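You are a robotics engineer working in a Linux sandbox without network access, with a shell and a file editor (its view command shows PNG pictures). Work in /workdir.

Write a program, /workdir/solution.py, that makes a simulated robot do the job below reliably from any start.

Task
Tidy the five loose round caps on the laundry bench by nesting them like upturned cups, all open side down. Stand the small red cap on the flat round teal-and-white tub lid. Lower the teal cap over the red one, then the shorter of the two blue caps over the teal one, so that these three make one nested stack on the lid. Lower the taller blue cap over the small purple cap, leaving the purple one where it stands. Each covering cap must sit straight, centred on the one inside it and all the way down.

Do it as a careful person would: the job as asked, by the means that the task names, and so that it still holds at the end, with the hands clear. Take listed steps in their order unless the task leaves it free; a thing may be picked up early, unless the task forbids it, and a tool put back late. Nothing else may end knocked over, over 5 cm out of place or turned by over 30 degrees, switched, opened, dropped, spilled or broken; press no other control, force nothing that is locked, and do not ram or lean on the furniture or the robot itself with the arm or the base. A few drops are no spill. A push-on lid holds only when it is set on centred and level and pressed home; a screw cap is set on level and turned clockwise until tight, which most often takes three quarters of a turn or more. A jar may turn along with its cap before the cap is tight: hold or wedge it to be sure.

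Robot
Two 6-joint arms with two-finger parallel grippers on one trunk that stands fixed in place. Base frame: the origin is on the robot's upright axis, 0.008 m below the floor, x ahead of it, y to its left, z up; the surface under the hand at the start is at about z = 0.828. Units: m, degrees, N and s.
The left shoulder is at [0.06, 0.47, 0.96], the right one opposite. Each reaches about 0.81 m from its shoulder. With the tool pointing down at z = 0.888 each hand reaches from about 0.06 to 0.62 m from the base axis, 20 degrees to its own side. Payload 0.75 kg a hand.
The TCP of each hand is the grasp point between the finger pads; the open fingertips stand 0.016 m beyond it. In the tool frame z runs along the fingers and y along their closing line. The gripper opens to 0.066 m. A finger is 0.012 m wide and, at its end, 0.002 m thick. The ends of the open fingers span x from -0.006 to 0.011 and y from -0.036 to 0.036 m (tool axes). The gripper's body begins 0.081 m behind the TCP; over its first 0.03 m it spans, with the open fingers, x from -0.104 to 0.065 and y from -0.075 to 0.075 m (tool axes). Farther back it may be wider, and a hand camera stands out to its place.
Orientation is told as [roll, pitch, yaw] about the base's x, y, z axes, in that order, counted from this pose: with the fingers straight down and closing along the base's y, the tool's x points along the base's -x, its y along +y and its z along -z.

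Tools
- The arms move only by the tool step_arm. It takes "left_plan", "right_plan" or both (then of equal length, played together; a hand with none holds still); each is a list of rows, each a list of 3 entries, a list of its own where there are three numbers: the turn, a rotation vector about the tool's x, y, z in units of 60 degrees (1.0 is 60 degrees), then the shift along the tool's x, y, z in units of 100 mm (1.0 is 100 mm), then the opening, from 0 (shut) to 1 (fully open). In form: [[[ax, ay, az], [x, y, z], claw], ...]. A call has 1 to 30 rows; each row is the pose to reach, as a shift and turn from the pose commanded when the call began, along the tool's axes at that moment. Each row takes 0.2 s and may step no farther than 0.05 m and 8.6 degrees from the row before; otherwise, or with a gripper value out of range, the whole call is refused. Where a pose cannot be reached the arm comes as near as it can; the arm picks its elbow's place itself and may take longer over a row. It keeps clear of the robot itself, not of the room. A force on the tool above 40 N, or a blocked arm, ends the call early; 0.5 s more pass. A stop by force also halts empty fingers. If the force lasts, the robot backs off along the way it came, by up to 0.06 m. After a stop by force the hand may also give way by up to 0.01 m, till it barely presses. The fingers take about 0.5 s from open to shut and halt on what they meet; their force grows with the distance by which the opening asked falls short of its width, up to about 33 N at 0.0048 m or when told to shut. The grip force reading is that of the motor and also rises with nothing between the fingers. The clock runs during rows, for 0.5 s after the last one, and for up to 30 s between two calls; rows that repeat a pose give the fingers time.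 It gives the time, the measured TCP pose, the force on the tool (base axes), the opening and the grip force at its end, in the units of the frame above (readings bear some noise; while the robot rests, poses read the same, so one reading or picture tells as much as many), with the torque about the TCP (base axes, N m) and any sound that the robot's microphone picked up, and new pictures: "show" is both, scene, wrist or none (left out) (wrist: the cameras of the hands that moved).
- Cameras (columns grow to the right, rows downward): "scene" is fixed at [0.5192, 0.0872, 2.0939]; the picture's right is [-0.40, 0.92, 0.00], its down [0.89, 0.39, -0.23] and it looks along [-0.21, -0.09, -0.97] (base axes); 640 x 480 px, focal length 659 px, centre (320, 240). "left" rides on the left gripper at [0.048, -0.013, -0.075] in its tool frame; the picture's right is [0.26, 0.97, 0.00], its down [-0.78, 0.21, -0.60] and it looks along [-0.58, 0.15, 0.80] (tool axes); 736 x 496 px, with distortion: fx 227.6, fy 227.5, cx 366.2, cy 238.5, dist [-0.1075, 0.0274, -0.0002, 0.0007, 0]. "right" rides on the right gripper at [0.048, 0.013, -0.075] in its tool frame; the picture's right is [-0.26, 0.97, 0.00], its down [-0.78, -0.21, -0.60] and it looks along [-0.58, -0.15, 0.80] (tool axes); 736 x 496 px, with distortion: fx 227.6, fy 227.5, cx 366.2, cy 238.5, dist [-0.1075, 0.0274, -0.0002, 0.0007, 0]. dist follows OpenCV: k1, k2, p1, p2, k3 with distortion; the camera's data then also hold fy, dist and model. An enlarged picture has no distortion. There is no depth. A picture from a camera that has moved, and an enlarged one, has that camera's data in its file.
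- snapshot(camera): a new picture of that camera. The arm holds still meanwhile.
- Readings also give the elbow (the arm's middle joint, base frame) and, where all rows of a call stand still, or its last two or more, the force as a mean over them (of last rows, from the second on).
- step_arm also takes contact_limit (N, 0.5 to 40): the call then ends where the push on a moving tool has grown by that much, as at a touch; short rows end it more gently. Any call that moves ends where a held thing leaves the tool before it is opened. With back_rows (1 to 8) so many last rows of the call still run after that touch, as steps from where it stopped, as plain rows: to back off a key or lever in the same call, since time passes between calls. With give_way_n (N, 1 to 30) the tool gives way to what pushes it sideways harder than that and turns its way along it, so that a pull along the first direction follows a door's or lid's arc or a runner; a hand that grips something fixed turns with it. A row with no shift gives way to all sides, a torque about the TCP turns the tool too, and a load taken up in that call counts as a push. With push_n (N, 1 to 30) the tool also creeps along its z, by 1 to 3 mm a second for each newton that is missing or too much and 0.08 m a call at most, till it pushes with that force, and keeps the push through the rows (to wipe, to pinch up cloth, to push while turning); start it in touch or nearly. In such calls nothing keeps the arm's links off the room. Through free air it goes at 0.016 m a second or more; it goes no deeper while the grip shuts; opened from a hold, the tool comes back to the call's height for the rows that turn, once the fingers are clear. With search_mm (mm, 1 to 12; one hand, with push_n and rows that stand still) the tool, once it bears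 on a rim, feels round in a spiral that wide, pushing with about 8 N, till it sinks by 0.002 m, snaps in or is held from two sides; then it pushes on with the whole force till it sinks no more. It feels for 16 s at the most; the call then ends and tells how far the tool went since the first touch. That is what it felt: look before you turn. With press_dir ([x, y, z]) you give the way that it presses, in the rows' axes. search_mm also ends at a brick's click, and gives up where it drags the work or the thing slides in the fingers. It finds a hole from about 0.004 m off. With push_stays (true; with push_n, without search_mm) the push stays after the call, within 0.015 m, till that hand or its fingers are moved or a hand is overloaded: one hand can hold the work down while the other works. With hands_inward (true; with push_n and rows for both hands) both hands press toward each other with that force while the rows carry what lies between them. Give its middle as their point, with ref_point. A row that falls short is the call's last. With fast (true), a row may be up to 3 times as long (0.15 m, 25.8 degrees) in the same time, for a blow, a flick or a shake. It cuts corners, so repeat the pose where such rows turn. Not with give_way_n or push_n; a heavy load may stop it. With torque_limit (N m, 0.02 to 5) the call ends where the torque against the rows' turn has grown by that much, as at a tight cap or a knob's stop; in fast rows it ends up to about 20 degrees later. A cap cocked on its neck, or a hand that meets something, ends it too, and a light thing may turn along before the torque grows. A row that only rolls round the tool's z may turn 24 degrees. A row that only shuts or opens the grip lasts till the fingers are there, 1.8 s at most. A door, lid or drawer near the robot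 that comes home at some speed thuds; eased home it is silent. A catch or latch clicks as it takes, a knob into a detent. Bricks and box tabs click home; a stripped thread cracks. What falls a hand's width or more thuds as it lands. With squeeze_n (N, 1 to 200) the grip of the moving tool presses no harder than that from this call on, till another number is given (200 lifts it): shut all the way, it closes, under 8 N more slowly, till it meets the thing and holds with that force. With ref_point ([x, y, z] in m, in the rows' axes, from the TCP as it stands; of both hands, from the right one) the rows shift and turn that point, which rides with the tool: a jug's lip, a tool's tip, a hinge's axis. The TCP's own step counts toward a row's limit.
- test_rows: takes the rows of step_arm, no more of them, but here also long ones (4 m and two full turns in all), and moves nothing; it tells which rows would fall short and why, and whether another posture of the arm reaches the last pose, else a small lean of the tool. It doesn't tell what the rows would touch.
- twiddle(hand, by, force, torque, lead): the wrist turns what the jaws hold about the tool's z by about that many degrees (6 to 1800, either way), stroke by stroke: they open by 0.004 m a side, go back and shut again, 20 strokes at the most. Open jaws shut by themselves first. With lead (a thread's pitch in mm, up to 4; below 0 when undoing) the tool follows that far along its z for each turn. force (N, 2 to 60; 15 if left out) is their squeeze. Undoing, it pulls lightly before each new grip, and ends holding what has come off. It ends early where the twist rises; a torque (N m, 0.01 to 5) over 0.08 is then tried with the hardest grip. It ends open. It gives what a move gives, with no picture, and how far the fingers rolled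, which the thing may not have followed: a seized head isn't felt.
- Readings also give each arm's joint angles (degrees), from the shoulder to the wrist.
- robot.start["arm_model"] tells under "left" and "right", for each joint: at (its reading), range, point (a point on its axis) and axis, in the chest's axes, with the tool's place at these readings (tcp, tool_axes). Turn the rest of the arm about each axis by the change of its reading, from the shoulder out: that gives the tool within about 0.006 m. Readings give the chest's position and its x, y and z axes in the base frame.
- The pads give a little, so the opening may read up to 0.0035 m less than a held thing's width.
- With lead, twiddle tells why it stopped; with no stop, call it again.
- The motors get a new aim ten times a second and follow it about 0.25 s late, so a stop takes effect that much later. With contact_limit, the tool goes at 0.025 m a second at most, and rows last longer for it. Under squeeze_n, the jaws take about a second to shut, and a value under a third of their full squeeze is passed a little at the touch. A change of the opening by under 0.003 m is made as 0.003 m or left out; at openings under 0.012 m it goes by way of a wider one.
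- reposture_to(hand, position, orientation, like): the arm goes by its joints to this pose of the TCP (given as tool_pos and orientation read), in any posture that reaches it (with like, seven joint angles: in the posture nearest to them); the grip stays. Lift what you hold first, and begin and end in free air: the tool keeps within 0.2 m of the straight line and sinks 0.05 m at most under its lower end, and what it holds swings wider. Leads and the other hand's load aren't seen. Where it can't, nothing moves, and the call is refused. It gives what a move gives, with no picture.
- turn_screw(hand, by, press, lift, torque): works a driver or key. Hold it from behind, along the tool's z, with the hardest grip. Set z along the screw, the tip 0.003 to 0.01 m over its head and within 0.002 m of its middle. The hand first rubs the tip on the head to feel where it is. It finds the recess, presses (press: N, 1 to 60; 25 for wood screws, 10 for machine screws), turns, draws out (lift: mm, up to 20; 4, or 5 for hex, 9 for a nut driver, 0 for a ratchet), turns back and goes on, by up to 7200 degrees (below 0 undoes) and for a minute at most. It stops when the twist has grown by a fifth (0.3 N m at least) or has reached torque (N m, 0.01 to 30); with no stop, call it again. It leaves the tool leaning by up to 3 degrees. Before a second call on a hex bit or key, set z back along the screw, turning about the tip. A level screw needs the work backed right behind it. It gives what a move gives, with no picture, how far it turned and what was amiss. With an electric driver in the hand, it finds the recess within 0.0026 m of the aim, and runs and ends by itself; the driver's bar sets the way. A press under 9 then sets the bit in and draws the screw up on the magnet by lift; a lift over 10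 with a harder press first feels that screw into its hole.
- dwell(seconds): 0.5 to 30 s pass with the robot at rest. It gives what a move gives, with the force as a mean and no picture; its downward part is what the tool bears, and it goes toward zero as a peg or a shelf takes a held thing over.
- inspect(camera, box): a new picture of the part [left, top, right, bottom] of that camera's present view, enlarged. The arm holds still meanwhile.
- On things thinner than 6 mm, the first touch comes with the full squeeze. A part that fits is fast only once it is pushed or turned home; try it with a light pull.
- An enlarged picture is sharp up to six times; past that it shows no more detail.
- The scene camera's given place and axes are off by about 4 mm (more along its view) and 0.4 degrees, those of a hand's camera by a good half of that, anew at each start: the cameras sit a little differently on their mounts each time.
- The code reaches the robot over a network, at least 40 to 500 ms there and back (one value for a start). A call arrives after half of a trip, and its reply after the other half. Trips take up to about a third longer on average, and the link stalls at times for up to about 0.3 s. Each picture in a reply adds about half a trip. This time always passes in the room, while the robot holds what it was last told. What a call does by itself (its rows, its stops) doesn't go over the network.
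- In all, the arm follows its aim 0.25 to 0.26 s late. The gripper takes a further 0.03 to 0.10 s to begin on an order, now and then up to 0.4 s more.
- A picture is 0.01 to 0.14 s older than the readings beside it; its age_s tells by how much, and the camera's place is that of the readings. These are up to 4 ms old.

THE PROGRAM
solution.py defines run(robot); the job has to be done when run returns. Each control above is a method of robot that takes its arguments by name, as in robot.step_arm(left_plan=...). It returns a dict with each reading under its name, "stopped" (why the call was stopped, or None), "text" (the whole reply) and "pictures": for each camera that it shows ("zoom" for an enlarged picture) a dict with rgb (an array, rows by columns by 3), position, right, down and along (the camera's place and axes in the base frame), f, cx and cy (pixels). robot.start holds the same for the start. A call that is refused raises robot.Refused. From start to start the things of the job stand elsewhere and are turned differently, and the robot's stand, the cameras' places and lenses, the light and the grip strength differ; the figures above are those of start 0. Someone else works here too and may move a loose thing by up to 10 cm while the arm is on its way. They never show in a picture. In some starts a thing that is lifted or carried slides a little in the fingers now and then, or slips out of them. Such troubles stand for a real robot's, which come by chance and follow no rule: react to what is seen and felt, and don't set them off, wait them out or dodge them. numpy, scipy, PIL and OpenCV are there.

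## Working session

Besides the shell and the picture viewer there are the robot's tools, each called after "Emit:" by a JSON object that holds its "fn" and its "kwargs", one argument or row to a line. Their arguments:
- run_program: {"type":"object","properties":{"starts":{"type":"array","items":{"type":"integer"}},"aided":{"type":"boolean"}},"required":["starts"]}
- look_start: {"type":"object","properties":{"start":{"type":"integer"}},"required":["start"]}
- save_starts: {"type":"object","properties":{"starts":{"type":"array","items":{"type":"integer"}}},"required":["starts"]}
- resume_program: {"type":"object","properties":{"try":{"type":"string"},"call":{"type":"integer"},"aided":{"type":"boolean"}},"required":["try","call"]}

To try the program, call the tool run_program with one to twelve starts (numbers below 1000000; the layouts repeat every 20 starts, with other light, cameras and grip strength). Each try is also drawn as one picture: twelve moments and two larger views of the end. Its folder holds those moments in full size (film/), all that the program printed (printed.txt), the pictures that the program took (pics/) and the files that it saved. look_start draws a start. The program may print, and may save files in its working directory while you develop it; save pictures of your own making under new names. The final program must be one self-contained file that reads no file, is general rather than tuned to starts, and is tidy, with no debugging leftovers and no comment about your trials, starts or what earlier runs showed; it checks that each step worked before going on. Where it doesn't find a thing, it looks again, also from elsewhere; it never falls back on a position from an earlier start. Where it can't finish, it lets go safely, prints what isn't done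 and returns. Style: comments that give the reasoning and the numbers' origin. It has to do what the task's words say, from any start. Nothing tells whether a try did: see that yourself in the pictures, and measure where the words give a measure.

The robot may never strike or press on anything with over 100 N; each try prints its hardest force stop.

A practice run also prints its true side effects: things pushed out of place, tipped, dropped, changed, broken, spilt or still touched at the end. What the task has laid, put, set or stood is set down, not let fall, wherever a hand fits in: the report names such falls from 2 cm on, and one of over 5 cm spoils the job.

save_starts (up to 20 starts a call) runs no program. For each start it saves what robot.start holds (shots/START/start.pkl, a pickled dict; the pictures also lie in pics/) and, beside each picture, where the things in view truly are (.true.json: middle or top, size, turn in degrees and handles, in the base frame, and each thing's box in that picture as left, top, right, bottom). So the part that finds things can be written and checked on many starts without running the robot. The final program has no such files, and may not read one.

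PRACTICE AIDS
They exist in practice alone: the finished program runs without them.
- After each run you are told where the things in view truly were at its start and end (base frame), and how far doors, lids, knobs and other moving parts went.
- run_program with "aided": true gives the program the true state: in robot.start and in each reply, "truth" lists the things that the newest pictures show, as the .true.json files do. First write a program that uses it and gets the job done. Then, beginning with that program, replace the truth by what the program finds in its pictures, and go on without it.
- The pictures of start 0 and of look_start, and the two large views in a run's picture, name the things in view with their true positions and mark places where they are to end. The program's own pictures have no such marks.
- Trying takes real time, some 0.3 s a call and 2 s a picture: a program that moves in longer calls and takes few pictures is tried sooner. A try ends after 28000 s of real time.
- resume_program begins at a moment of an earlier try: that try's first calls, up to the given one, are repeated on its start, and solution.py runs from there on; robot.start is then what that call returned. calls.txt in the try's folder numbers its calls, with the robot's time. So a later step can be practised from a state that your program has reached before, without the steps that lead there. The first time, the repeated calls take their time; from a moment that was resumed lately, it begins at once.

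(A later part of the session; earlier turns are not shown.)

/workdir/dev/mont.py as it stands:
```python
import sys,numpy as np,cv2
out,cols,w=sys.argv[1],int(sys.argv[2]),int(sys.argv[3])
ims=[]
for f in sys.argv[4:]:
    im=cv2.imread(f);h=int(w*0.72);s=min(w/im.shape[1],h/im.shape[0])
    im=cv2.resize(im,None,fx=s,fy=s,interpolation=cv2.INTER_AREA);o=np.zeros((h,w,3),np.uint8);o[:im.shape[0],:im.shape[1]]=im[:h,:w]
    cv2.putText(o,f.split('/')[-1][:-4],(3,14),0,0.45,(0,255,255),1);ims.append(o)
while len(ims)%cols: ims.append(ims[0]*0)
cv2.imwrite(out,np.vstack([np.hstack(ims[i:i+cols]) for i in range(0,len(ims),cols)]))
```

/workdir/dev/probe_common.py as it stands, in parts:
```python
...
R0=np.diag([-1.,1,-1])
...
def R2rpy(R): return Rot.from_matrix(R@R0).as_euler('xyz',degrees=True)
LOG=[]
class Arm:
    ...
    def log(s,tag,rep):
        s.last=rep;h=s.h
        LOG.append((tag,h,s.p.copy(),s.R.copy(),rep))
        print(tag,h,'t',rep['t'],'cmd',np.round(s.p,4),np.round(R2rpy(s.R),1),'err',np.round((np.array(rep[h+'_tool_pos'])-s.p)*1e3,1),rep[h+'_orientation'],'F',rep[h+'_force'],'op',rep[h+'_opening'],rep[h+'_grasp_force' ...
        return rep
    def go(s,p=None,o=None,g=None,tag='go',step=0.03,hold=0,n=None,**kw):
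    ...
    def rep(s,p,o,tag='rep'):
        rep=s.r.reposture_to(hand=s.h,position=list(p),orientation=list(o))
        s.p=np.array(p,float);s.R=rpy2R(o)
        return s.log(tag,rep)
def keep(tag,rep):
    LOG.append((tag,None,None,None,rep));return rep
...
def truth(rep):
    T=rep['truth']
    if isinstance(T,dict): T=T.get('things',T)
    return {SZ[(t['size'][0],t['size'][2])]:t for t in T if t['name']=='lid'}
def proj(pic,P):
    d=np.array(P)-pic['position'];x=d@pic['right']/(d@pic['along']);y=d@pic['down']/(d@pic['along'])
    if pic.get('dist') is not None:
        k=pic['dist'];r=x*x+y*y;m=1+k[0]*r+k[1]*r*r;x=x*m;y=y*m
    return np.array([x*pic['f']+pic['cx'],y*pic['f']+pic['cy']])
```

View /workdir/pics/a.png

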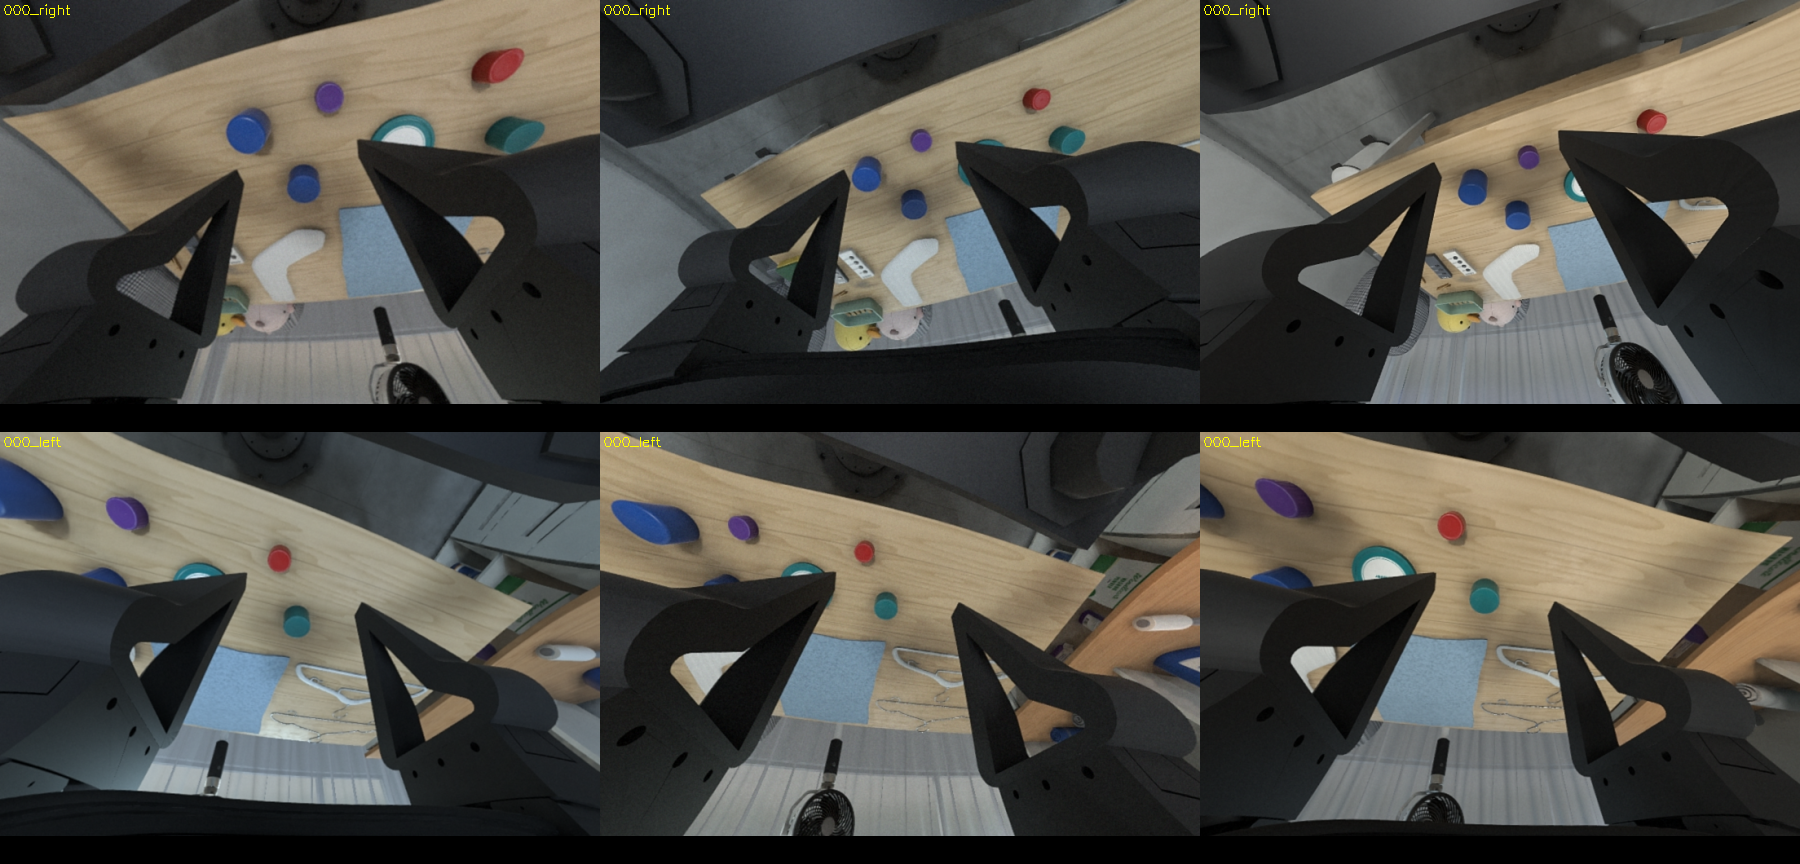

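```bash
cd /workdir; cat >> dev/probe_common.py <<'E'
IDX=[0,1,3,4,5,6]
class Kin:
    def __init__(s,start,h):
        m=start['arm_model'][h];c=np.array([0,0,0.96])
        s.at=np.array(m['at'])[IDX];s.pt=np.array(m['point'])[IDX]+c;a=np.array(m['axis'])[IDX];s.ax=a/np.linalg.norm(a,axis=1)[:,None]
        s.tcp=np.array(m['tcp'])+c;s.R=Rot.from_matrix(np.array(m['tool_axes']).T).as_matrix()
    def fk(s,q,jac=False):
        R=np.eye(3);t=np.zeros(3);A=[];P=[]
        for a,p,d in zip(s.ax,s.pt,np.radians(q-s.at)):
            A.append(R@a);P.append(R@p+t)
            Q=Rot.from_rotvec(a*d).as_matrix();t=t+R@(p-Q@p);R=R@Q
        p=R@s.tcp+t;R=R@s.R
        if jac:
            A=np.array(A);return p,R,np.vstack([np.cross(A,p-np.array(P)).T,A.T])
        return p,R
    def ik(s,p,R,q):
        q=np.array(q,float)
        for i in range(100):
            p1,R1,J=s.fk(q,True);e=np.r_[p-p1,Rot.from_matrix(R@R1.T).as_rotvec()]
            if np.abs(e).max()<1e-7:return q
            d=np.linalg.solve(J.T@J+1e-6*np.eye(6),J.T@e);q+=np.degrees(d*min(1,0.2/np.abs(d).max()))
        raise RuntimeError('ik')
def lean(az,th): return Rot.from_euler('yz',[-th,az],degrees=True).as_matrix()@R0
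def slim(rep):
    r=dict(rep);r['pictures']={k:{a:b for a,b in v.items() if a!='rgb'} for k,v in rep.get('pictures',{}).items()};return r
def save(): pickle.dump([l[:4]+(slim(l[4]),) for l in LOG],open('log.pkl','wb'))
E
cat dev/probe_common.py > solution.py; cat >> solution.py <<'E'
def run(robot):
    try: run2(robot)
    finally: save()
def run2(robot):
    keep('start',robot.start)
    T=truth(robot.start)
    L=Arm(robot,'left');R=Arm(robot,'right')
    L.rep([0.33,0.42,1.08],[0,0,0]);R.rep([0.33,-0.42,1.08],[0,0,0])
    c=np.array(T['lid']['centre'])
    for A,sy in ((R,-0.47),):
        K=Kin(robot.start,A.h)
        az=np.degrees(np.arctan2(c[1]-sy,c[0]-0.06))
        A.go(c+[0,0,0.09],R2rpy(lean(az,40)),hold=2,show='both')
        q=K.ik(A.p,A.R,np.array(A.last[A.h+'_joint angles'])[IDX])
        for j,st in enumerate([0.25,0.3,0.5,0.7,0.7,0.7]):
            for sg,n in ((1,5),(-1,10),(1,7)):
                for i in range(n):
                    q[j]+=sg*st;p,Rm=K.fk(q)
                    A.go(p,R2rpy(Rm),tag=f'j{j}',hold=1,show='wrist')
        A.go([0.33,sy,1.08],[0,0,0])
E
```

```text
(no output)
```

Emit:
{"fn": "run_program", "kwargs": {
  "starts": [0],
  "aided": true
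}}

```text
start 0: the program ran to its end; ended at 157 s after 136 calls; force stops 0; side effects: none; picture: runs/003_start0/film.png
truly, at the start (base frame, m): lid middle [0.357, 0.13, 0.842], turned -96.0 degrees; lid middle [0.444, 0.009, 0.833], turned -96.0 degrees; lid middle [0.464, 0.178, 0.846], turned -96.0 degrees; lid middle [0.455, -0.163, 0.848], turned -96.0 degrees; lid middle [0.339, -0.21, 0.854], turned -96.0 degrees; lid middle [0.333, -0.089, 0.84], turned -96.0 degrees; rack light button middle [0.542, -0.399, 0.844], slid to -0.0 (shut 0.0, open 0.002); rack down button middle [0.567, -0.4, 0.844], slid to -0.0 (shut 0.0, open 0.002); rack stop button middle [0.592, -0.401, 0.844], slid to -0.0 (shut 0.0, open 0.002); drying rack remote middle [0.583, -0.409, 0.836], turned -92.0 degrees; rack up button middle [0.617, -0.402, 0.844], slid to -0.0 (shut 0.0, open 0.002)
truly, at the end (base frame, m): lid middle [0.357, 0.13, 0.842], turned -96.0 degrees; lid middle [0.444, 0.009, 0.833], turned -96.0 degrees; lid middle [0.464, 0.178, 0.846], turned -96.0 degrees; lid middle [0.455, -0.163, 0.848], turned -96.0 degrees; lid middle [0.339, -0.21, 0.854], turned -96.0 degrees; lid middle [0.333, -0.089, 0.84], turned -96.0 degrees; sponge middle [0.502, -0.586, 0.845]; rack light button middle [0.542, -0.399, 0.844], slid to -0.0 (shut 0.0, open 0.002); fan swing button middle [0.559, -0.482, 0.844], slid to -0.0 (shut 0.0, open 0.002); rack down button middle [0.567, -0.4, 0.844], slid to -0.0 (shut 0.0, open 0.002); fan remote middle [0.573, -0.493, 0.836], turned -101.0 degrees; fan speed button middle [0.584, -0.487, 0.844], slid to -0.0 (shut 0.0, open 0.002); drying rack remote middle [0.583, -0.409, 0.836], turned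 -92.0 degrees; rack stop button middle [0.592, -0.401, 0.844], slid to -0.0 (shut 0.0, open 0.002); fan remote power button middle [0.608, -0.492, 0.844], slid to -0.0 (shut 0.0, open 0.002); rack up button middle [0.617, -0.402, 0.844], slid to -0.0 (shut 0.0, open 0.002)
truly, parts that move: rack light button slides from 0 (shut) to 2 (open) mm: -0 at the start, -0 to -0 on the way, -0 at the end; rack down button slides from 0 (shut) to 2 (open) mm: -0 at the start, -0 to -0 on the way, -0 at the end; rack stop button slides from 0 (shut) to 2 (open) mm: -0 at the start, -0 to -0 on the way, -0 at the end; rack up button slides from 0 (shut) to 2 (open) mm: -0 at the start, -0 to -0 on the way, -0 at the end; fan swing button slides from 0 (shut) to 2 (open) mm: -0 at the start, -0 to -0 on the way, -0 at the end; fan speed button slides from 0 (shut) to 2 (open) mm: -0 at the start, -0 to -0 on the way, -0 at the end; fan remote power button slides from 0 (shut) to 2 (open) mm: -0 at the start, -0 to -0 on the way, -0 at the end
5] [2.0, -35.5, 49.7] F [-4.9, -5.7, 0.6] op 0.066 0.1 [51.8, 32.6, 0.0, 81.6, 1.5, 30.3, 0.3] None
j5 right t 140.6 cmd [0.4323 0.0068 0.9066] [  1.1 -37.   51.1] err [ -2.3  -2.4 -11.5] [1.1, -35.6, 51.2] F [-1.6, -1.5, 0.8] op 0.066 0.1 [51.8, 32.6, 0.0, 81.6, 1.5, 30.3, -0.8] None
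j5 right t 141.7 cmd [0.4323 0.0068 0.9066] [  0.6 -37.   52. ] err [ -2.2  -1.9 -11.2] [0.8, -35.7, 51.9] F [1.9, 2.9, 2.0] op 0.066 0.1 [51.8, 32.6, 0.0, 81.6, 1.6, 30.1, -1.5] None
j5 right t 142.8 cmd [0.4323 0.0068 0.9066] [  0.  -37.   52.9] err [ -1.5  -2.4 -11.3] [0.1, -35.7, 52.5] F [-0.6, -2.7, 0.8] op 0.066 0.0 [51.8, 32.6, 0.0, 81.6, 1.1, 30.1, -1.6] None
j5 right t 143.9 cmd [0.4323 0.0068 0.9066] [ -0.5 -37.   53.8] err [ -2.2  -1.9 -11.2] [-0.3, -35.8, 53.7] F [-0.6, -1.6, 0.1] op 0.066 0.0 [51.8, 32.6, 0.0, 81.6, 1.6, 30.1, -2.9] None
j5 right t 145.0 cmd [0.4323 0.0068 0.9066] [ -1.  -37.   54.6] err [ -2.1  -1.9 -11.1] [-0.7, -35.8, 54.3] F [-0.2, 0.2, 2.3] op 0.066 0.1 [51.8, 32.6, 0.0, 81.6, 1.5, 30.0, -3.4] None
j5 right t 146.1 cmd [0.4323 0.0068 0.9066] [ -0.5 -37.   53.8] err [ -1.6  -3.1 -11.7] [-0.8, -35.6, 53.8] F [-7.6, -10.6, -1.1] op 0.066 0.1 [51.8, 32.6, 0.0, 81.6, 0.8, 30.3, -2.3] None
j5 right t 147.2 cmd [0.4323 0.0068 0.9066] [  0.  -37.   52.9] err [ -2.   -2.9 -11.6] [-0.3, -35.5, 53.2] F [-9.1, -11.8, -1.6] op 0.066 0.1 [51.8, 32.6, 0.0, 81.6, 1.0, 30.3, -2.0] None
j5 right t 148.2 cmd [0.4323 0.0068 0.9066] [  0.6 -37.   52. ] err [ -2.   -2.4 -11.5] [0.7, -35.6, 52.1] F [2.7, 5.1, 2.1] op 0.066 0.0 [51.7, 32.6, 0.0, 81.6, 1.9, 30.3, -1.9] None
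j5 right t 149.3 cmd [0.4323 0.0068 0.9066] [  1.1 -37.   51.1] err [ -1.8  -2.6 -11.5] [1.1, -35.6, 51.5] F [1.2, 3.6, 1.4] op 0.066 0.0 [51.7, 32.6, 0.0, 81.6, 2.0, 30.3, -1.6] None
j5 right t 150.4 cmd [0.4323 0.0068 0.9066] [  1.6 -37.   50.3] err [ -1.2  -3.  -11.6] [1.6, -35.6, 50.3] F [0.2, -0.9, 1.3] op 0.066 0.1 [51.7, 32.6, 0.0, 81.6, 1.6, 30.3, -0.2] None
j5 right t 151.5 cmd [0.4323 0.0068 0.9066] [  2.1 -37.   49.4] err [ -1.2  -3.  -11.6] [1.9, -35.6, 49.8] F [-3.1, -4.6, 0.9] op 0.066 0.1 [51.7, 32.6, 0.0, 81.6, 1.6, 30.3, 0.2] None
j5 right t 152.6 cmd [0.4323 0.0068 0.9066] [  2.7 -36.9  48.5] err [ -1.2  -3.  -11.6] [2.4, -35.5, 48.9] F [-3.3, -4.5, 0.5] op 0.066 0.1 [51.7, 32.6, 0.0, 81.6, 1.6, 30.3, 0.9] None
go right t 156.9 cmd [ 0.33 -0.47  1.08] [0. 0. 0.] err [  0.1   5.3 -11.2] [0.1, 1.7, 0.1] F [2.1, 1.0, -7.5] op 0.066 0.0 [1.0, -15.7, 0.0, 105.1, 0.1, 92.4, 0.9] None
```

```bash
cd /workdir; head -4 runs/003_start0/printed.txt; python3 -c "import matplotlib; print(matplotlib.__version__)"; ls runs/003_start0/pics | head -12 | tr '\n' ' '; python3 dev/mont.py pics/a.png 2 736 runs/003_start0/pics/004_{scene,right}.png
```

```text
rep left t 1.6 cmd [0.33 0.42 1.08] [0. 0. 0.] err [ 3.9 -1.9 -6.3] [0.3, 1.0, -0.1] F [10.6, -2.7, 4.2] op 0.066 0.0 [10.8, -14.5, 0.0, 103.0, -0.1, 92.6, 10.7] None
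rep right t 3.3 cmd [ 0.33 -0.42  1.08] [0. 0. 0.] err [ 2.3  1.5 -6.7] [-0.3, 1.4, -0.2] F [11.7, 2.4, 6.2] op 0.066 0.1 [10.7, -14.5, 0.0, 103.0, 0.0, 93.0, 10.9] None
go right t 7.6 cmd [0.444 0.009 0.923] [ -0.  -40.   51.3] err [ -1.7  -8.2 -12.8] [0.1, -38.4, 50.9] F [-8.7, -10.9, 1.9] op 0.066 0.1 [50.9, 31.3, 0.0, 81.9, 0.4, 28.4, -0.4] None
j0 right t 8.8 cmd [0.4419 0.0107 0.923 ] [  0.  -40.   51.5] err [ -1.6  -6.4 -12. ] [-0.1, -38.7, 51.4] F [-10.9, -13.4, 0.0] op 0.066 0.1 [51.3, 31.4, 0.0, 81.7, 0.1, 28.3, -0.3] None
000_left.json 000_left.png 000_right.json 000_right.png 000_scene.json 000_scene.png 003_right.json 003_right.png 003_scene.json 003_scene.png 004_right.json 004_right.png Traceback (most recent call last):
  File "<string>", line 1, in <module>
    import matplotlib; print(matplotlib.__version__)
    ^^^^^^^^^^^^^^^^^
ModuleNotFoundError: No module named 'matplotlib'
[ WARN:0@0.006] global loadsave.cpp:275 findDecoder imread_('runs/003_start0/pics/004_scene.png'): can't open/read file: check file path/integrity
Traceback (most recent call last):
  File "/workdir/dev/mont.py", line 5, in <module>
    im=cv2.imread(f);h=int(w*0.72);s=min(w/im.shape[1],h/im.shape[0])
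                                           ^^^^^^^^
AttributeError: 'NoneType' object has no attribute 'shape'
```

View /workdir/pics/a.png

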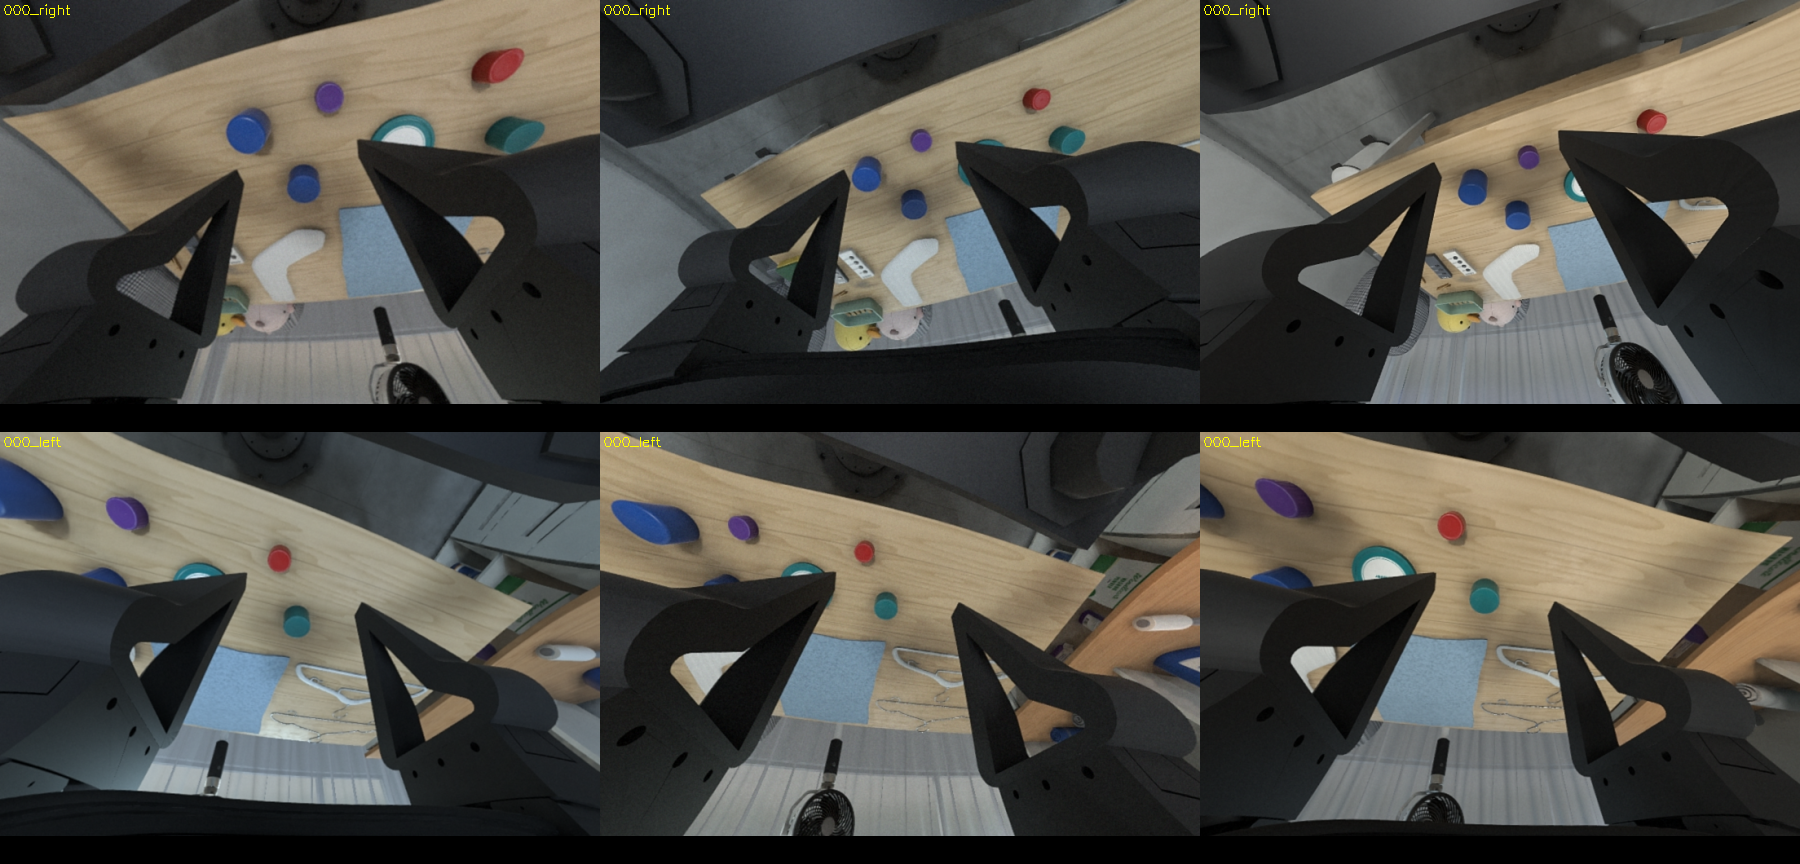

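```bash
cd /workdir; python3 dev/mont.py pics/a.png 2 640 runs/003_start0/pics/003_{scene,right}.png; cat > dev/an3.py <<'E'
import sys;sys.path.insert(0,'dev')
from probe_common import *
np.set_printoptions(linewidth=200,suppress=True,precision=2)
L=pickle.load(open('runs/003_start0/log.pkl','rb'))
K=Kin(L[0][4],'right')
D={}
for tag,h,p,R,r in L[3:-1]:
    q=np.array(r['right_joint angles'])[IDX];u=K.ik(p,R,q)
    D.setdefault(tag,[]).append((u,q,(K.fk(q)[0]-r['right_tool_pos'])*1e3))
for j in range(6):
    u,q,e=map(np.array,zip(*D[f'j{j}']))
    print('j',j,'fk err',e.mean(0),e.std(0))
    print(' u-q',(u-q)[:,j]);print(' others mean',(u-q).mean(0),'std',(u-q).std(0))
E
python3 dev/an3.py
```

```text
j 0 fk err [ 0.14 -0.08 -0.2 ] [0.27 0.27 0.32]
 u-q [ 0.24  0.19  0.14  0.29  0.24 -0.01  0.14 -0.01 -0.06 -0.01 -0.16  0.09 -0.06 -0.01 -0.06  0.19  0.14  0.19  0.24  0.09  0.14 -0.01]
 others mean [ 0.09 -0.52 -0.66 -0.19 -0.03  0.15] std [0.12 0.17 0.34 0.26 0.14 0.24]
j 1 fk err [ 0.08  0.01 -0.01] [0.34 0.2  0.31]
 u-q [-0.41 -0.41 -0.31 -0.11 -0.11 -0.51 -0.81 -1.11 -1.41 -1.71 -2.01 -2.31 -2.61 -2.81 -2.91 -2.61 -2.31 -2.01 -1.71 -1.41 -1.11 -0.81]
 others mean [-0.03 -1.44 -0.3   0.04 -0.15 -0.02] std [0.06 0.9  0.21 0.34 0.2  0.35]
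j 2 fk err [ 0.14 -0.    0.3 ] [0.31 0.27 0.19]
 u-q [ 0.37 -0.03  0.17  0.07  0.37 -0.13 -0.03 -0.23 -0.33 -0.23 -0.53 -0.53 -0.73 -0.33 -0.43 -0.23 -0.03 -0.33 -0.03 -0.13 -0.03 -0.03]
 others mean [-0.02 -0.81 -0.15  0.21 -0.33 -0.28] std [0.03 0.   0.27 0.25 0.17 0.22]
j 3 fk err [0.14 0.16 0.39] [0.2  0.25 0.2 ]
 u-q [ 0.27  0.47  0.07  0.17  0.27  0.57 -0.43  0.07 -0.33  0.07 -0.23 -0.53 -0.23 -0.53 -0.43  0.27  0.47  0.57  0.27 -0.23  0.37  0.47]
 others mean [-0.04 -0.81 -0.33  0.07 -0.2  -0.03] std [0.04 0.   0.   0.36 0.1  0.25]
j 4 fk err [0.12 0.05 0.39] [0.23 0.27 0.25]
 u-q [ 0.18 -0.02 -0.22 -0.22 -0.32 -0.42 -0.42 -0.52 -0.62 -0.52 -0.52 -0.42 -0.42 -0.32 -0.12  0.28  0.38 -0.22 -0.12 -0.12  0.28 -0.12]
 others mean [ 0.   -0.81 -0.29  0.08 -0.21 -0.07] std [0.07 0.   0.05 0.3  0.28 0.28]
j 5 fk err [-0.01 -0.09  0.12] [0.22 0.14 0.15]
 u-q [ 0.28  0.58  0.38  0.58 -0.02 -0.02 -0.72 -0.42  0.08 -0.32  0.08  0.08 -0.52  0.08 -0.12 -0.52 -0.12  0.48  0.88  0.18  0.48  0.48]
 others mean [ 0.05 -0.81 -0.33 -0.09 -0.18  0.09] std [0.05 0.   0.   0.29 0.13 0.41]
```

View /workdir/pics/a.png

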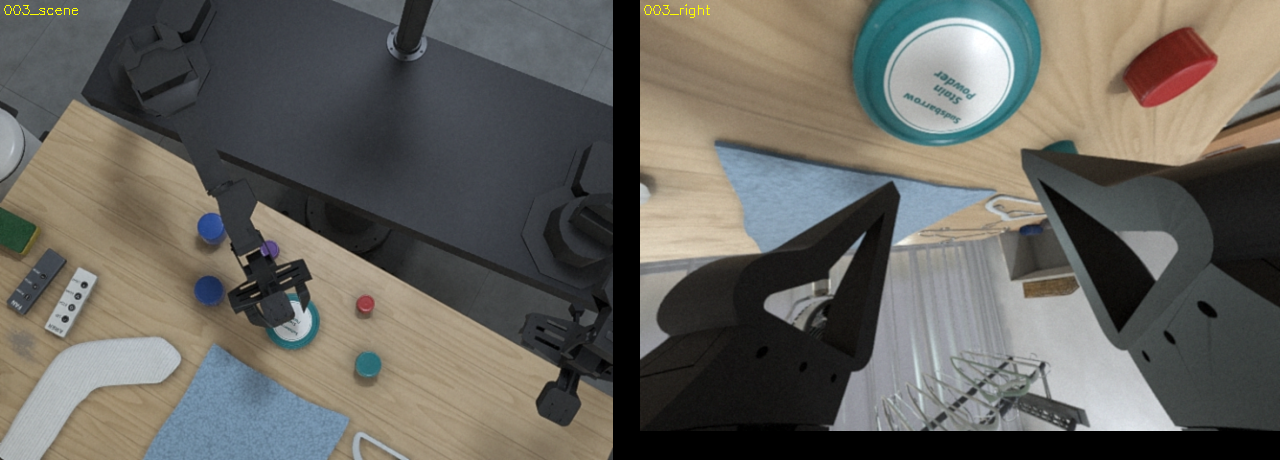

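```bash
cd /workdir; cat dev/probe_common.py > solution.py; cat >> solution.py <<'E'
def run(robot):
    try: run2(robot)
    finally: save()
def zoom(robot,A,P,w,tag):
    c=proj(A.last['pictures'][A.h],P);h=w*496/736
    x=int(np.clip(c[0]-w/2,0,736-w));y=int(np.clip(c[1]-h/2,0,496-h))
    keep(tag,robot.inspect(camera=A.h,box=[x,y,x+w,y+int(h)]))
def run2(robot):
    keep('start',robot.start)
    T=truth(robot.start)
    L=Arm(robot,'left');R=Arm(robot,'right')
    L.rep([0.33,0.42,1.08],[0,0,0]);R.rep([0.33,-0.42,1.08],[0,0,0])
    for A,sy,names in ((L,0.47,['red','teal','lid']),(R,-0.47,['tall','purple','lid','short'])):
        for g in (1,0.7,0.4,0,1):
            A.go(g=g,hold=3)
            keep(f'tips_{A.h}_{g}',robot.inspect(camera=A.h,box=[266,130,466,265]))
        for n in names:
            c=np.array(T[n]['centre']);top=T[n]['foot_top_z'][1]
            az=np.degrees(np.arctan2(c[1]-sy,c[0]-0.06))+(35 if n=='short' else 0)+(-25 if n=='purple' else 0);e=np.array([np.cos(np.radians(az)),np.sin(np.radians(az)),0])
            p=c-0.02*e;p[2]=0.97
            A.go(p,R2rpy(lean(az,40)),hold=2,show='wrist',tag='hi_'+n)
            p=c-0.035*e;p[2]=max(top+0.035,0.892)
            A.go(p,hold=2,step=0.01,show='wrist',tag='lo_'+n)
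            zoom(robot,A,c,220,'z_'+n)
            keep('w_'+n,robot.inspect(camera=A.h,box=[168,0,568,270]))
            if n=='lid' and A is R:
                L.go([0.33,0.14,0.93],R2rpy(lean(-75,50)),hold=2,show='wrist',tag='other')
                zoom(robot,L,p-0.04*e+[0,0,0.02],260,'z_other')
                L.go([0.33,0.42,1.08],[0,0,0])
            p[2]=0.97;A.p=A.p.copy();A.p[2]=max(top+0.035,0.892);A.go(p)
        A.go([0.33,sy,1.08],[0,0,0])
E
```

```text
(no output)
```

Emit:
{"fn": "run_program", "kwargs": {
  "starts": [0],
  "aided": true
}}

```text
start 0: the program ran to its end; ended at 83 s after 62 calls; force stops 0; side effects: none; picture: runs/004_start0/film.png
truly, at the start (base frame, m): lid middle [0.357, 0.13, 0.842], turned -96.0 degrees; lid middle [0.444, 0.009, 0.833], turned -96.0 degrees; lid middle [0.464, 0.178, 0.846], turned -96.0 degrees; lid middle [0.455, -0.163, 0.848], turned -96.0 degrees; lid middle [0.339, -0.21, 0.854], turned -96.0 degrees; lid middle [0.333, -0.089, 0.84], turned -96.0 degrees; rack light button middle [0.542, -0.399, 0.844], slid to -0.0 (shut 0.0, open 0.002); rack down button middle [0.567, -0.4, 0.844], slid to -0.0 (shut 0.0, open 0.002); rack stop button middle [0.592, -0.401, 0.844], slid to -0.0 (shut 0.0, open 0.002); drying rack remote middle [0.583, -0.409, 0.836], turned -92.0 degrees; rack up button middle [0.617, -0.402, 0.844], slid to -0.0 (shut 0.0, open 0.002)
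truly, at the end (base frame, m): lid middle [0.357, 0.13, 0.842], turned -96.0 degrees; lid middle [0.444, 0.009, 0.833], turned -96.0 degrees; lid middle [0.464, 0.178, 0.846], turned -96.0 degrees; lid middle [0.455, -0.163, 0.848], turned -96.0 degrees; lid middle [0.339, -0.21, 0.854], turned -96.0 degrees; lid middle [0.333, -0.089, 0.84], turned -96.0 degrees; sponge middle [0.502, -0.586, 0.845]; rack light button middle [0.542, -0.399, 0.844], slid to -0.0 (shut 0.0, open 0.002); fan swing button middle [0.559, -0.482, 0.844], slid to -0.0 (shut 0.0, open 0.002); rack down button middle [0.567, -0.4, 0.844], slid to -0.0 (shut 0.0, open 0.002); fan remote middle [0.573, -0.493, 0.836], turned -101.0 degrees; fan speed button middle [0.584, -0.487, 0.844], slid to -0.0 (shut 0.0, open 0.002); drying rack remote middle [0.583, -0.409, 0.836], turned -92.0 degrees; rack stop button middle [0.592, -0.401, 0.844], slid to -0.0 (shut 0.0, open 0.002); fan remote power button middle [0.608, -0.492, 0.844], slid to -0.0 (shut 0.0, open 0.002); rack up button middle [0.617, -0.402, 0.844], slid to -0.0 (shut 0.0, open 0.002)
truly, parts that move: rack light button slides from 0 (shut) to 2 (open) mm: -0 at the start, -0 to -0 on the way, -0 at the end; rack down button slides from 0 (shut) to 2 (open) mm: -0 at the start, -0 to -0 on the way, -0 at the end; rack stop button slides from 0 (shut) to 2 (open) mm: -0 at the start, -0 to -0 on the way, -0 at the end; rack up button slides from 0 (shut) to 2 (open) mm: -0 at the start, -0 to -0 on the way, -0 at the end; fan swing button slides from 0 (shut) to 2 (open) mm: -0 at the start, -0 to -0 on the way, -0 at the end; fan speed button slides from 0 (shut) to 2 (open) mm: -0 at the start, -0 to -0 on the way, -0 at the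 end; fan remote power button slides from 0 (shut) to 2 (open) mm: -0 at the start, -0 to -0 on the way, -0 at the end
6, -1.2, 7.8] op 0.066 0.1 [43.1, -12.9, 0.0, 144.0, -1.1, 9.3, 1.2] None
go right t 52.3 cmd [ 0.3134 -0.2339  0.97  ] [ -0. -40.  43.] err [ -5.4  -2.8 -16.1] [0.1, -37.9, 42.9] F [-0.1, 1.7, -9.6] op 0.066 0.0 [43.4, -18.9, 0.0, 139.3, -0.6, 21.8, 0.9] None
hi_purple right t 54.3 cmd [ 0.3156 -0.0988  0.97  ] [  0.  -40.   29.4] err [-3.  -6.1 -6.4] [-0.2, -39.4, 29.7] F [-3.4, -12.4, -0.8] op 0.066 0.1 [64.9, 1.9, 0.0, 116.0, -39.7, 35.2, 62.8] None
lo_purple right t 57.0 cmd [ 0.3025 -0.1062  0.892 ] [  0.  -40.   29.4] err [-0.4 -1.8 -2.2] [0.0, -39.7, 29.2] F [-0.8, -5.5, 3.3] op 0.066 0.0 [66.4, 9.2, 0.0, 123.4, -60.0, 26.5, 87.4] None
go right t 58.7 cmd [ 0.3025 -0.1062  0.97  ] [  0.  -40.   29.4] err [ -2.7  -3.5 -20.2] [-1.8, -38.0, 30.3] F [1.1, 0.1, -8.5] op 0.066 0.1 [66.8, 2.2, 0.0, 117.9, -41.5, 36.2, 66.1] None
hi_lid right t 60.9 cmd [ 0.4315 -0.0066  0.97  ] [ -0.  -40.   51.3] err [-3.2 -2.4 -8.9] [0.2, -39.1, 51.1] F [-11.4, -12.1, -2.1] op 0.066 0.1 [51.4, 24.5, 0.0, 83.4, 0.0, 33.1, 0.1] None
lo_lid right t 63.6 cmd [ 0.4221 -0.0183  0.892 ] [ -0.  -40.   51.3] err [-1.  -0.4 -3.7] [0.2, -39.5, 51.1] F [1.2, 1.2, 5.5] op 0.066 0.0 [51.3, 28.1, 0.0, 92.9, 0.0, 19.7, 0.2] None
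other left t 68.1 cmd [0.33 0.14 0.93] [  0. -50. -75.] err [-1.3  3.3 -4.9] [-0.4, -49.3, -74.4] F [-7.7, 7.5, 3.1] op 0.066 0.1 [38.2, 2.0, 0.0, 130.4, 80.9, 27.2, -105.4] None
go left t 72.0 cmd [0.33 0.42 1.08] [0. 0. 0.] err [-1.1 -1.  -4.7] [-0.2, 0.5, -0.5] F [-9.2, 0.3, -7.2] op 0.066 0.1 [10.5, -15.9, 0.0, 103.9, 0.3, 92.4, 10.0] None
go right t 73.2 cmd [ 0.4221 -0.0183  0.97  ] [ -0.  -40.   51.3] err [ -2.4  -2.2 -30.6] [0.2, -37.0, 51.1] F [-0.8, 0.2, -8.3] op 0.066 0.1 [51.3, 24.1, 0.0, 87.6, 0.1, 31.3, 0.0] None
hi_short right t 75.4 cmd [ 0.4491 -0.1821  0.97  ] [ -0.  -40.   72.9] err [ -1.7  -1.  -18.5] [1.5, -38.3, 72.0] F [14.3, 7.3, -2.9] op 0.066 0.0 [25.3, 12.3, 0.0, 103.7, 41.6, 44.8, -72.5] None
lo_short right t 77.9 cmd [ 0.4447 -0.1964  0.903 ] [ -0.  -40.   72.9] err [-0.9 -0.2 -2.5] [0.3, -39.6, 73.0] F [2.4, 1.2, 5.3] op 0.066 0.0 [23.5, 15.6, 0.0, 111.0, 52.5, 37.9, -87.9] None
go right t 79.5 cmd [ 0.4447 -0.1964  0.97  ] [ -0.  -40.   72.9] err [ -4.   -2.3 -20.5] [2.3, -38.2, 71.3] F [0.6, -0.5, -8.5] op 0.066 0.1 [23.5, 10.6, 0.0, 106.6, 42.8, 45.4, -74.8] None
go right t 83.0 cmd [ 0.33 -0.47  1.08] [0. 0. 0.] err [-0.4  1.3 -8.2] [0.2, 1.9, 0.4] F [-0.9, 0.6, -6.9] op 0.066 0.0 [0.1, -15.7, 0.0, 104.5, 0.2, 93.1, -0.4] None
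```

```bash
cd /workdir; cat > dev/ld.py <<'E'
import pickle,cv2,glob,numpy as np
def load(run):
    L=pickle.load(open(f'{run}/log.pkl','rb'))
    for i,l in enumerate(L):
        for k,p in l[4]['pictures'].items():
            p['file']=f'{run}/pics/{i:03d}_{k}.png'
    return L
def rgb(p):
    p=dict(p);p['rgb']=cv2.imread(p['file'])[:,:,::-1].copy();return p
E
F=$(python3 -c "
import sys;sys.path.insert(0,'dev')
from ld import *
L=load('runs/004_start0')
print(*[l[4]['pictures']['zoom']['file'] for l in L if l[0].startswith('z_') or l[0] in ('tips_left_1','tips_left_0','tips_right_0.4')])"); python3 dev/mont.py pics/a.png 3 660 $F; grep -E "^(hi|lo)_" runs/004_start0/printed.txt | sed 's/cmd.*err/err/; s/F \[[^]]*\]//'
```

```text
hi_red left t 15.6 err [ 1.1  2.6 -3. ] [-0.3, -39.5, -48.2]  op 0.066 0.1 [48.5, -3.9, 0.0, 122.2, 0.2, 22.3, -0.1] None
lo_red left t 18.3 err [-0.9  1.5 -1.9] [0.1, -39.6, -48.7]  op 0.066 0.1 [48.9, 3.1, 0.0, 132.0, -2.1, 5.4, 2.2] None
hi_teal left t 21.8 err [-3.  -2.1 -9. ] [0.2, -39.1, -36.2]  op 0.066 0.0 [36.4, 4.9, 0.0, 112.4, -0.9, 23.6, 0.9] None
lo_teal left t 24.4 err [-1.7 -0.5 -1.7] [0.2, -39.5, -36.1]  op 0.066 0.1 [36.2, 9.3, 0.0, 121.2, -1.6, 10.0, 1.6] None
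hi_lid left t 28.3 err [ 0.9  3.2 -8.6] [-0.2, -39.0, -49.7]  op 0.066 0.1 [49.9, 22.3, 0.0, 86.8, 0.1, 31.9, 0.0] None
lo_lid left t 31.0 err [ 0.5  2.6 -3.4] [0.1, -39.5, -50.1]  op 0.066 0.1 [50.0, 25.7, 0.0, 96.9, 0.0, 18.0, -0.1] None
hi_tall right t 48.6 err [-0.1 -0.9 -1.4] [0.2, -39.6, 42.6]  op 0.066 0.0 [42.9, -17.0, 0.0, 135.2, 0.0, 22.3, 0.1] None
lo_tall right t 50.9 err [-1.9 -1.1 -0.6] [0.0, -39.6, 42.8]  op 0.066 0.1 [43.1, -12.9, 0.0, 144.0, -1.1, 9.3, 1.2] None
hi_purple right t 54.3 err [-3.  -6.1 -6.4] [-0.2, -39.4, 29.7]  op 0.066 0.1 [64.9, 1.9, 0.0, 116.0, -39.7, 35.2, 62.8] None
lo_purple right t 57.0 err [-0.4 -1.8 -2.2] [0.0, -39.7, 29.2]  op 0.066 0.0 [66.4, 9.2, 0.0, 123.4, -60.0, 26.5, 87.4] None
hi_lid right t 60.9 err [-3.2 -2.4 -8.9] [0.2, -39.1, 51.1]  op 0.066 0.1 [51.4, 24.5, 0.0, 83.4, 0.0, 33.1, 0.1] None
lo_lid right t 63.6 err [-1.  -0.4 -3.7] [0.2, -39.5, 51.1]  op 0.066 0.0 [51.3, 28.1, 0.0, 92.9, 0.0, 19.7, 0.2] None
hi_short right t 75.4 err [ -1.7  -1.  -18.5] [1.5, -38.3, 72.0]  op 0.066 0.0 [25.3, 12.3, 0.0, 103.7, 41.6, 44.8, -72.5] None
lo_short right t 77.9 err [-0.9 -0.2 -2.5] [0.3, -39.6, 73.0]  op 0.066 0.0 [23.5, 15.6, 0.0, 111.0, 52.5, 37.9, -87.9] None[ WARN:0@0.021] global loadsave.cpp:275 findDecoder imread_('runs/004_start0/pics/010_zoom.png'): can't open/read file: check file path/integrity
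Traceback (most recent call last):
  File "/workdir/dev/mont.py", line 5, in <module>
    im=cv2.imread(f);h=int(w*0.72);s=min(w/im.shape[1],h/im.shape[0])
                                           ^^^^^^^^
AttributeError: 'NoneType' object has no attribute 'shape'
```

View /workdir/pics/a.png

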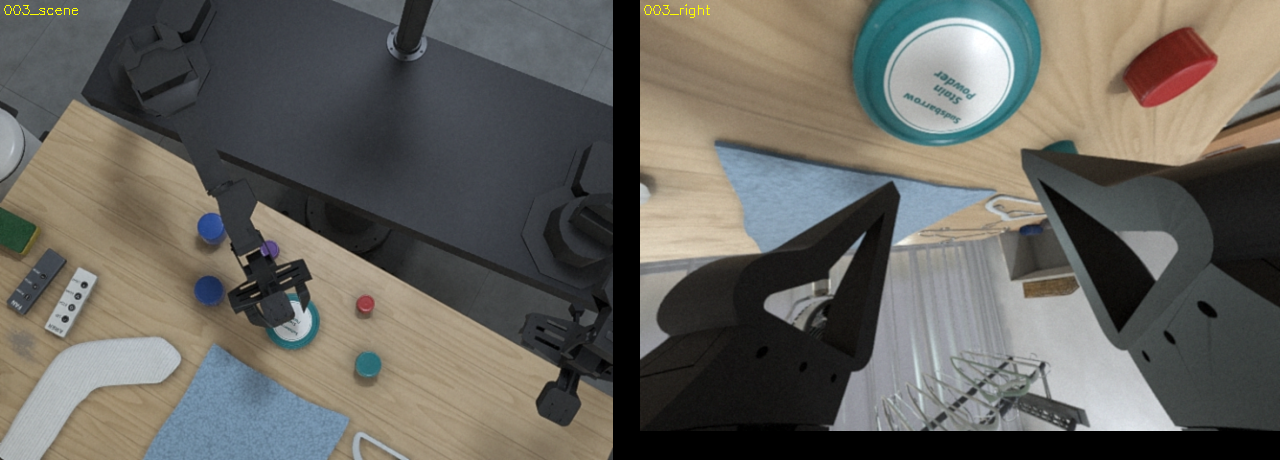

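```bash
cd /workdir; ls runs/004_start0/pics/*.png | xargs -n1 basename | tr '\n' ' '; cat > dev/ld.py <<'E'
import pickle,cv2,glob,numpy as np,os
def load(run):
    L=pickle.load(open(f'{run}/log.pkl','rb'))
    F={k:sorted(glob.glob(f'{run}/pics/*_{k}.png'),key=lambda f:int(os.path.basename(f).split('_')[0])) for k in ('left','right','scene','zoom')}
    for i,l in enumerate(L):
        for k,p in l[4]['pictures'].items():
            p['file']=F[k].pop(0)
    return L
def rgb(p):
    p=dict(p);p['rgb']=cv2.imread(p['file'])[:,:,::-1].copy();return p
E
F=$(python3 -c "
import sys;sys.path.insert(0,'dev')
from ld import *
L=load('runs/004_start0')
print(*[l[4]['pictures']['zoom']['file'] for l in L if l[0].startswith('z_') or l[0] in ('tips_left_1','tips_left_0','tips_right_0.4')])"); python3 dev/mont.py pics/a.png 3 620 $F
```

```text
000_left.png 000_right.png 000_scene.png 004_zoom.png 007_zoom.png 009_zoom.png 011_zoom.png 014_zoom.png 015_left.png 016_left.png 018_zoom.png 019_zoom.png 021_left.png 022_left.png 024_zoom.png 025_zoom.png 027_left.png 028_left.png 030_zoom.png 031_zoom.png 036_zoom.png 038_zoom.png 041_zoom.png 043_zoom.png 045_zoom.png 046_right.png 048_right.png 049_zoom.png 050_zoom.png 052_right.png 054_right.png 055_zoom.png 056_zoom.png 058_right.png 060_right.png 061_zoom.png 062_zoom.png 063_left.png 065_zoom.png 069_right.png 070_right.png 071_zoom.png 072_zoom.png 
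```

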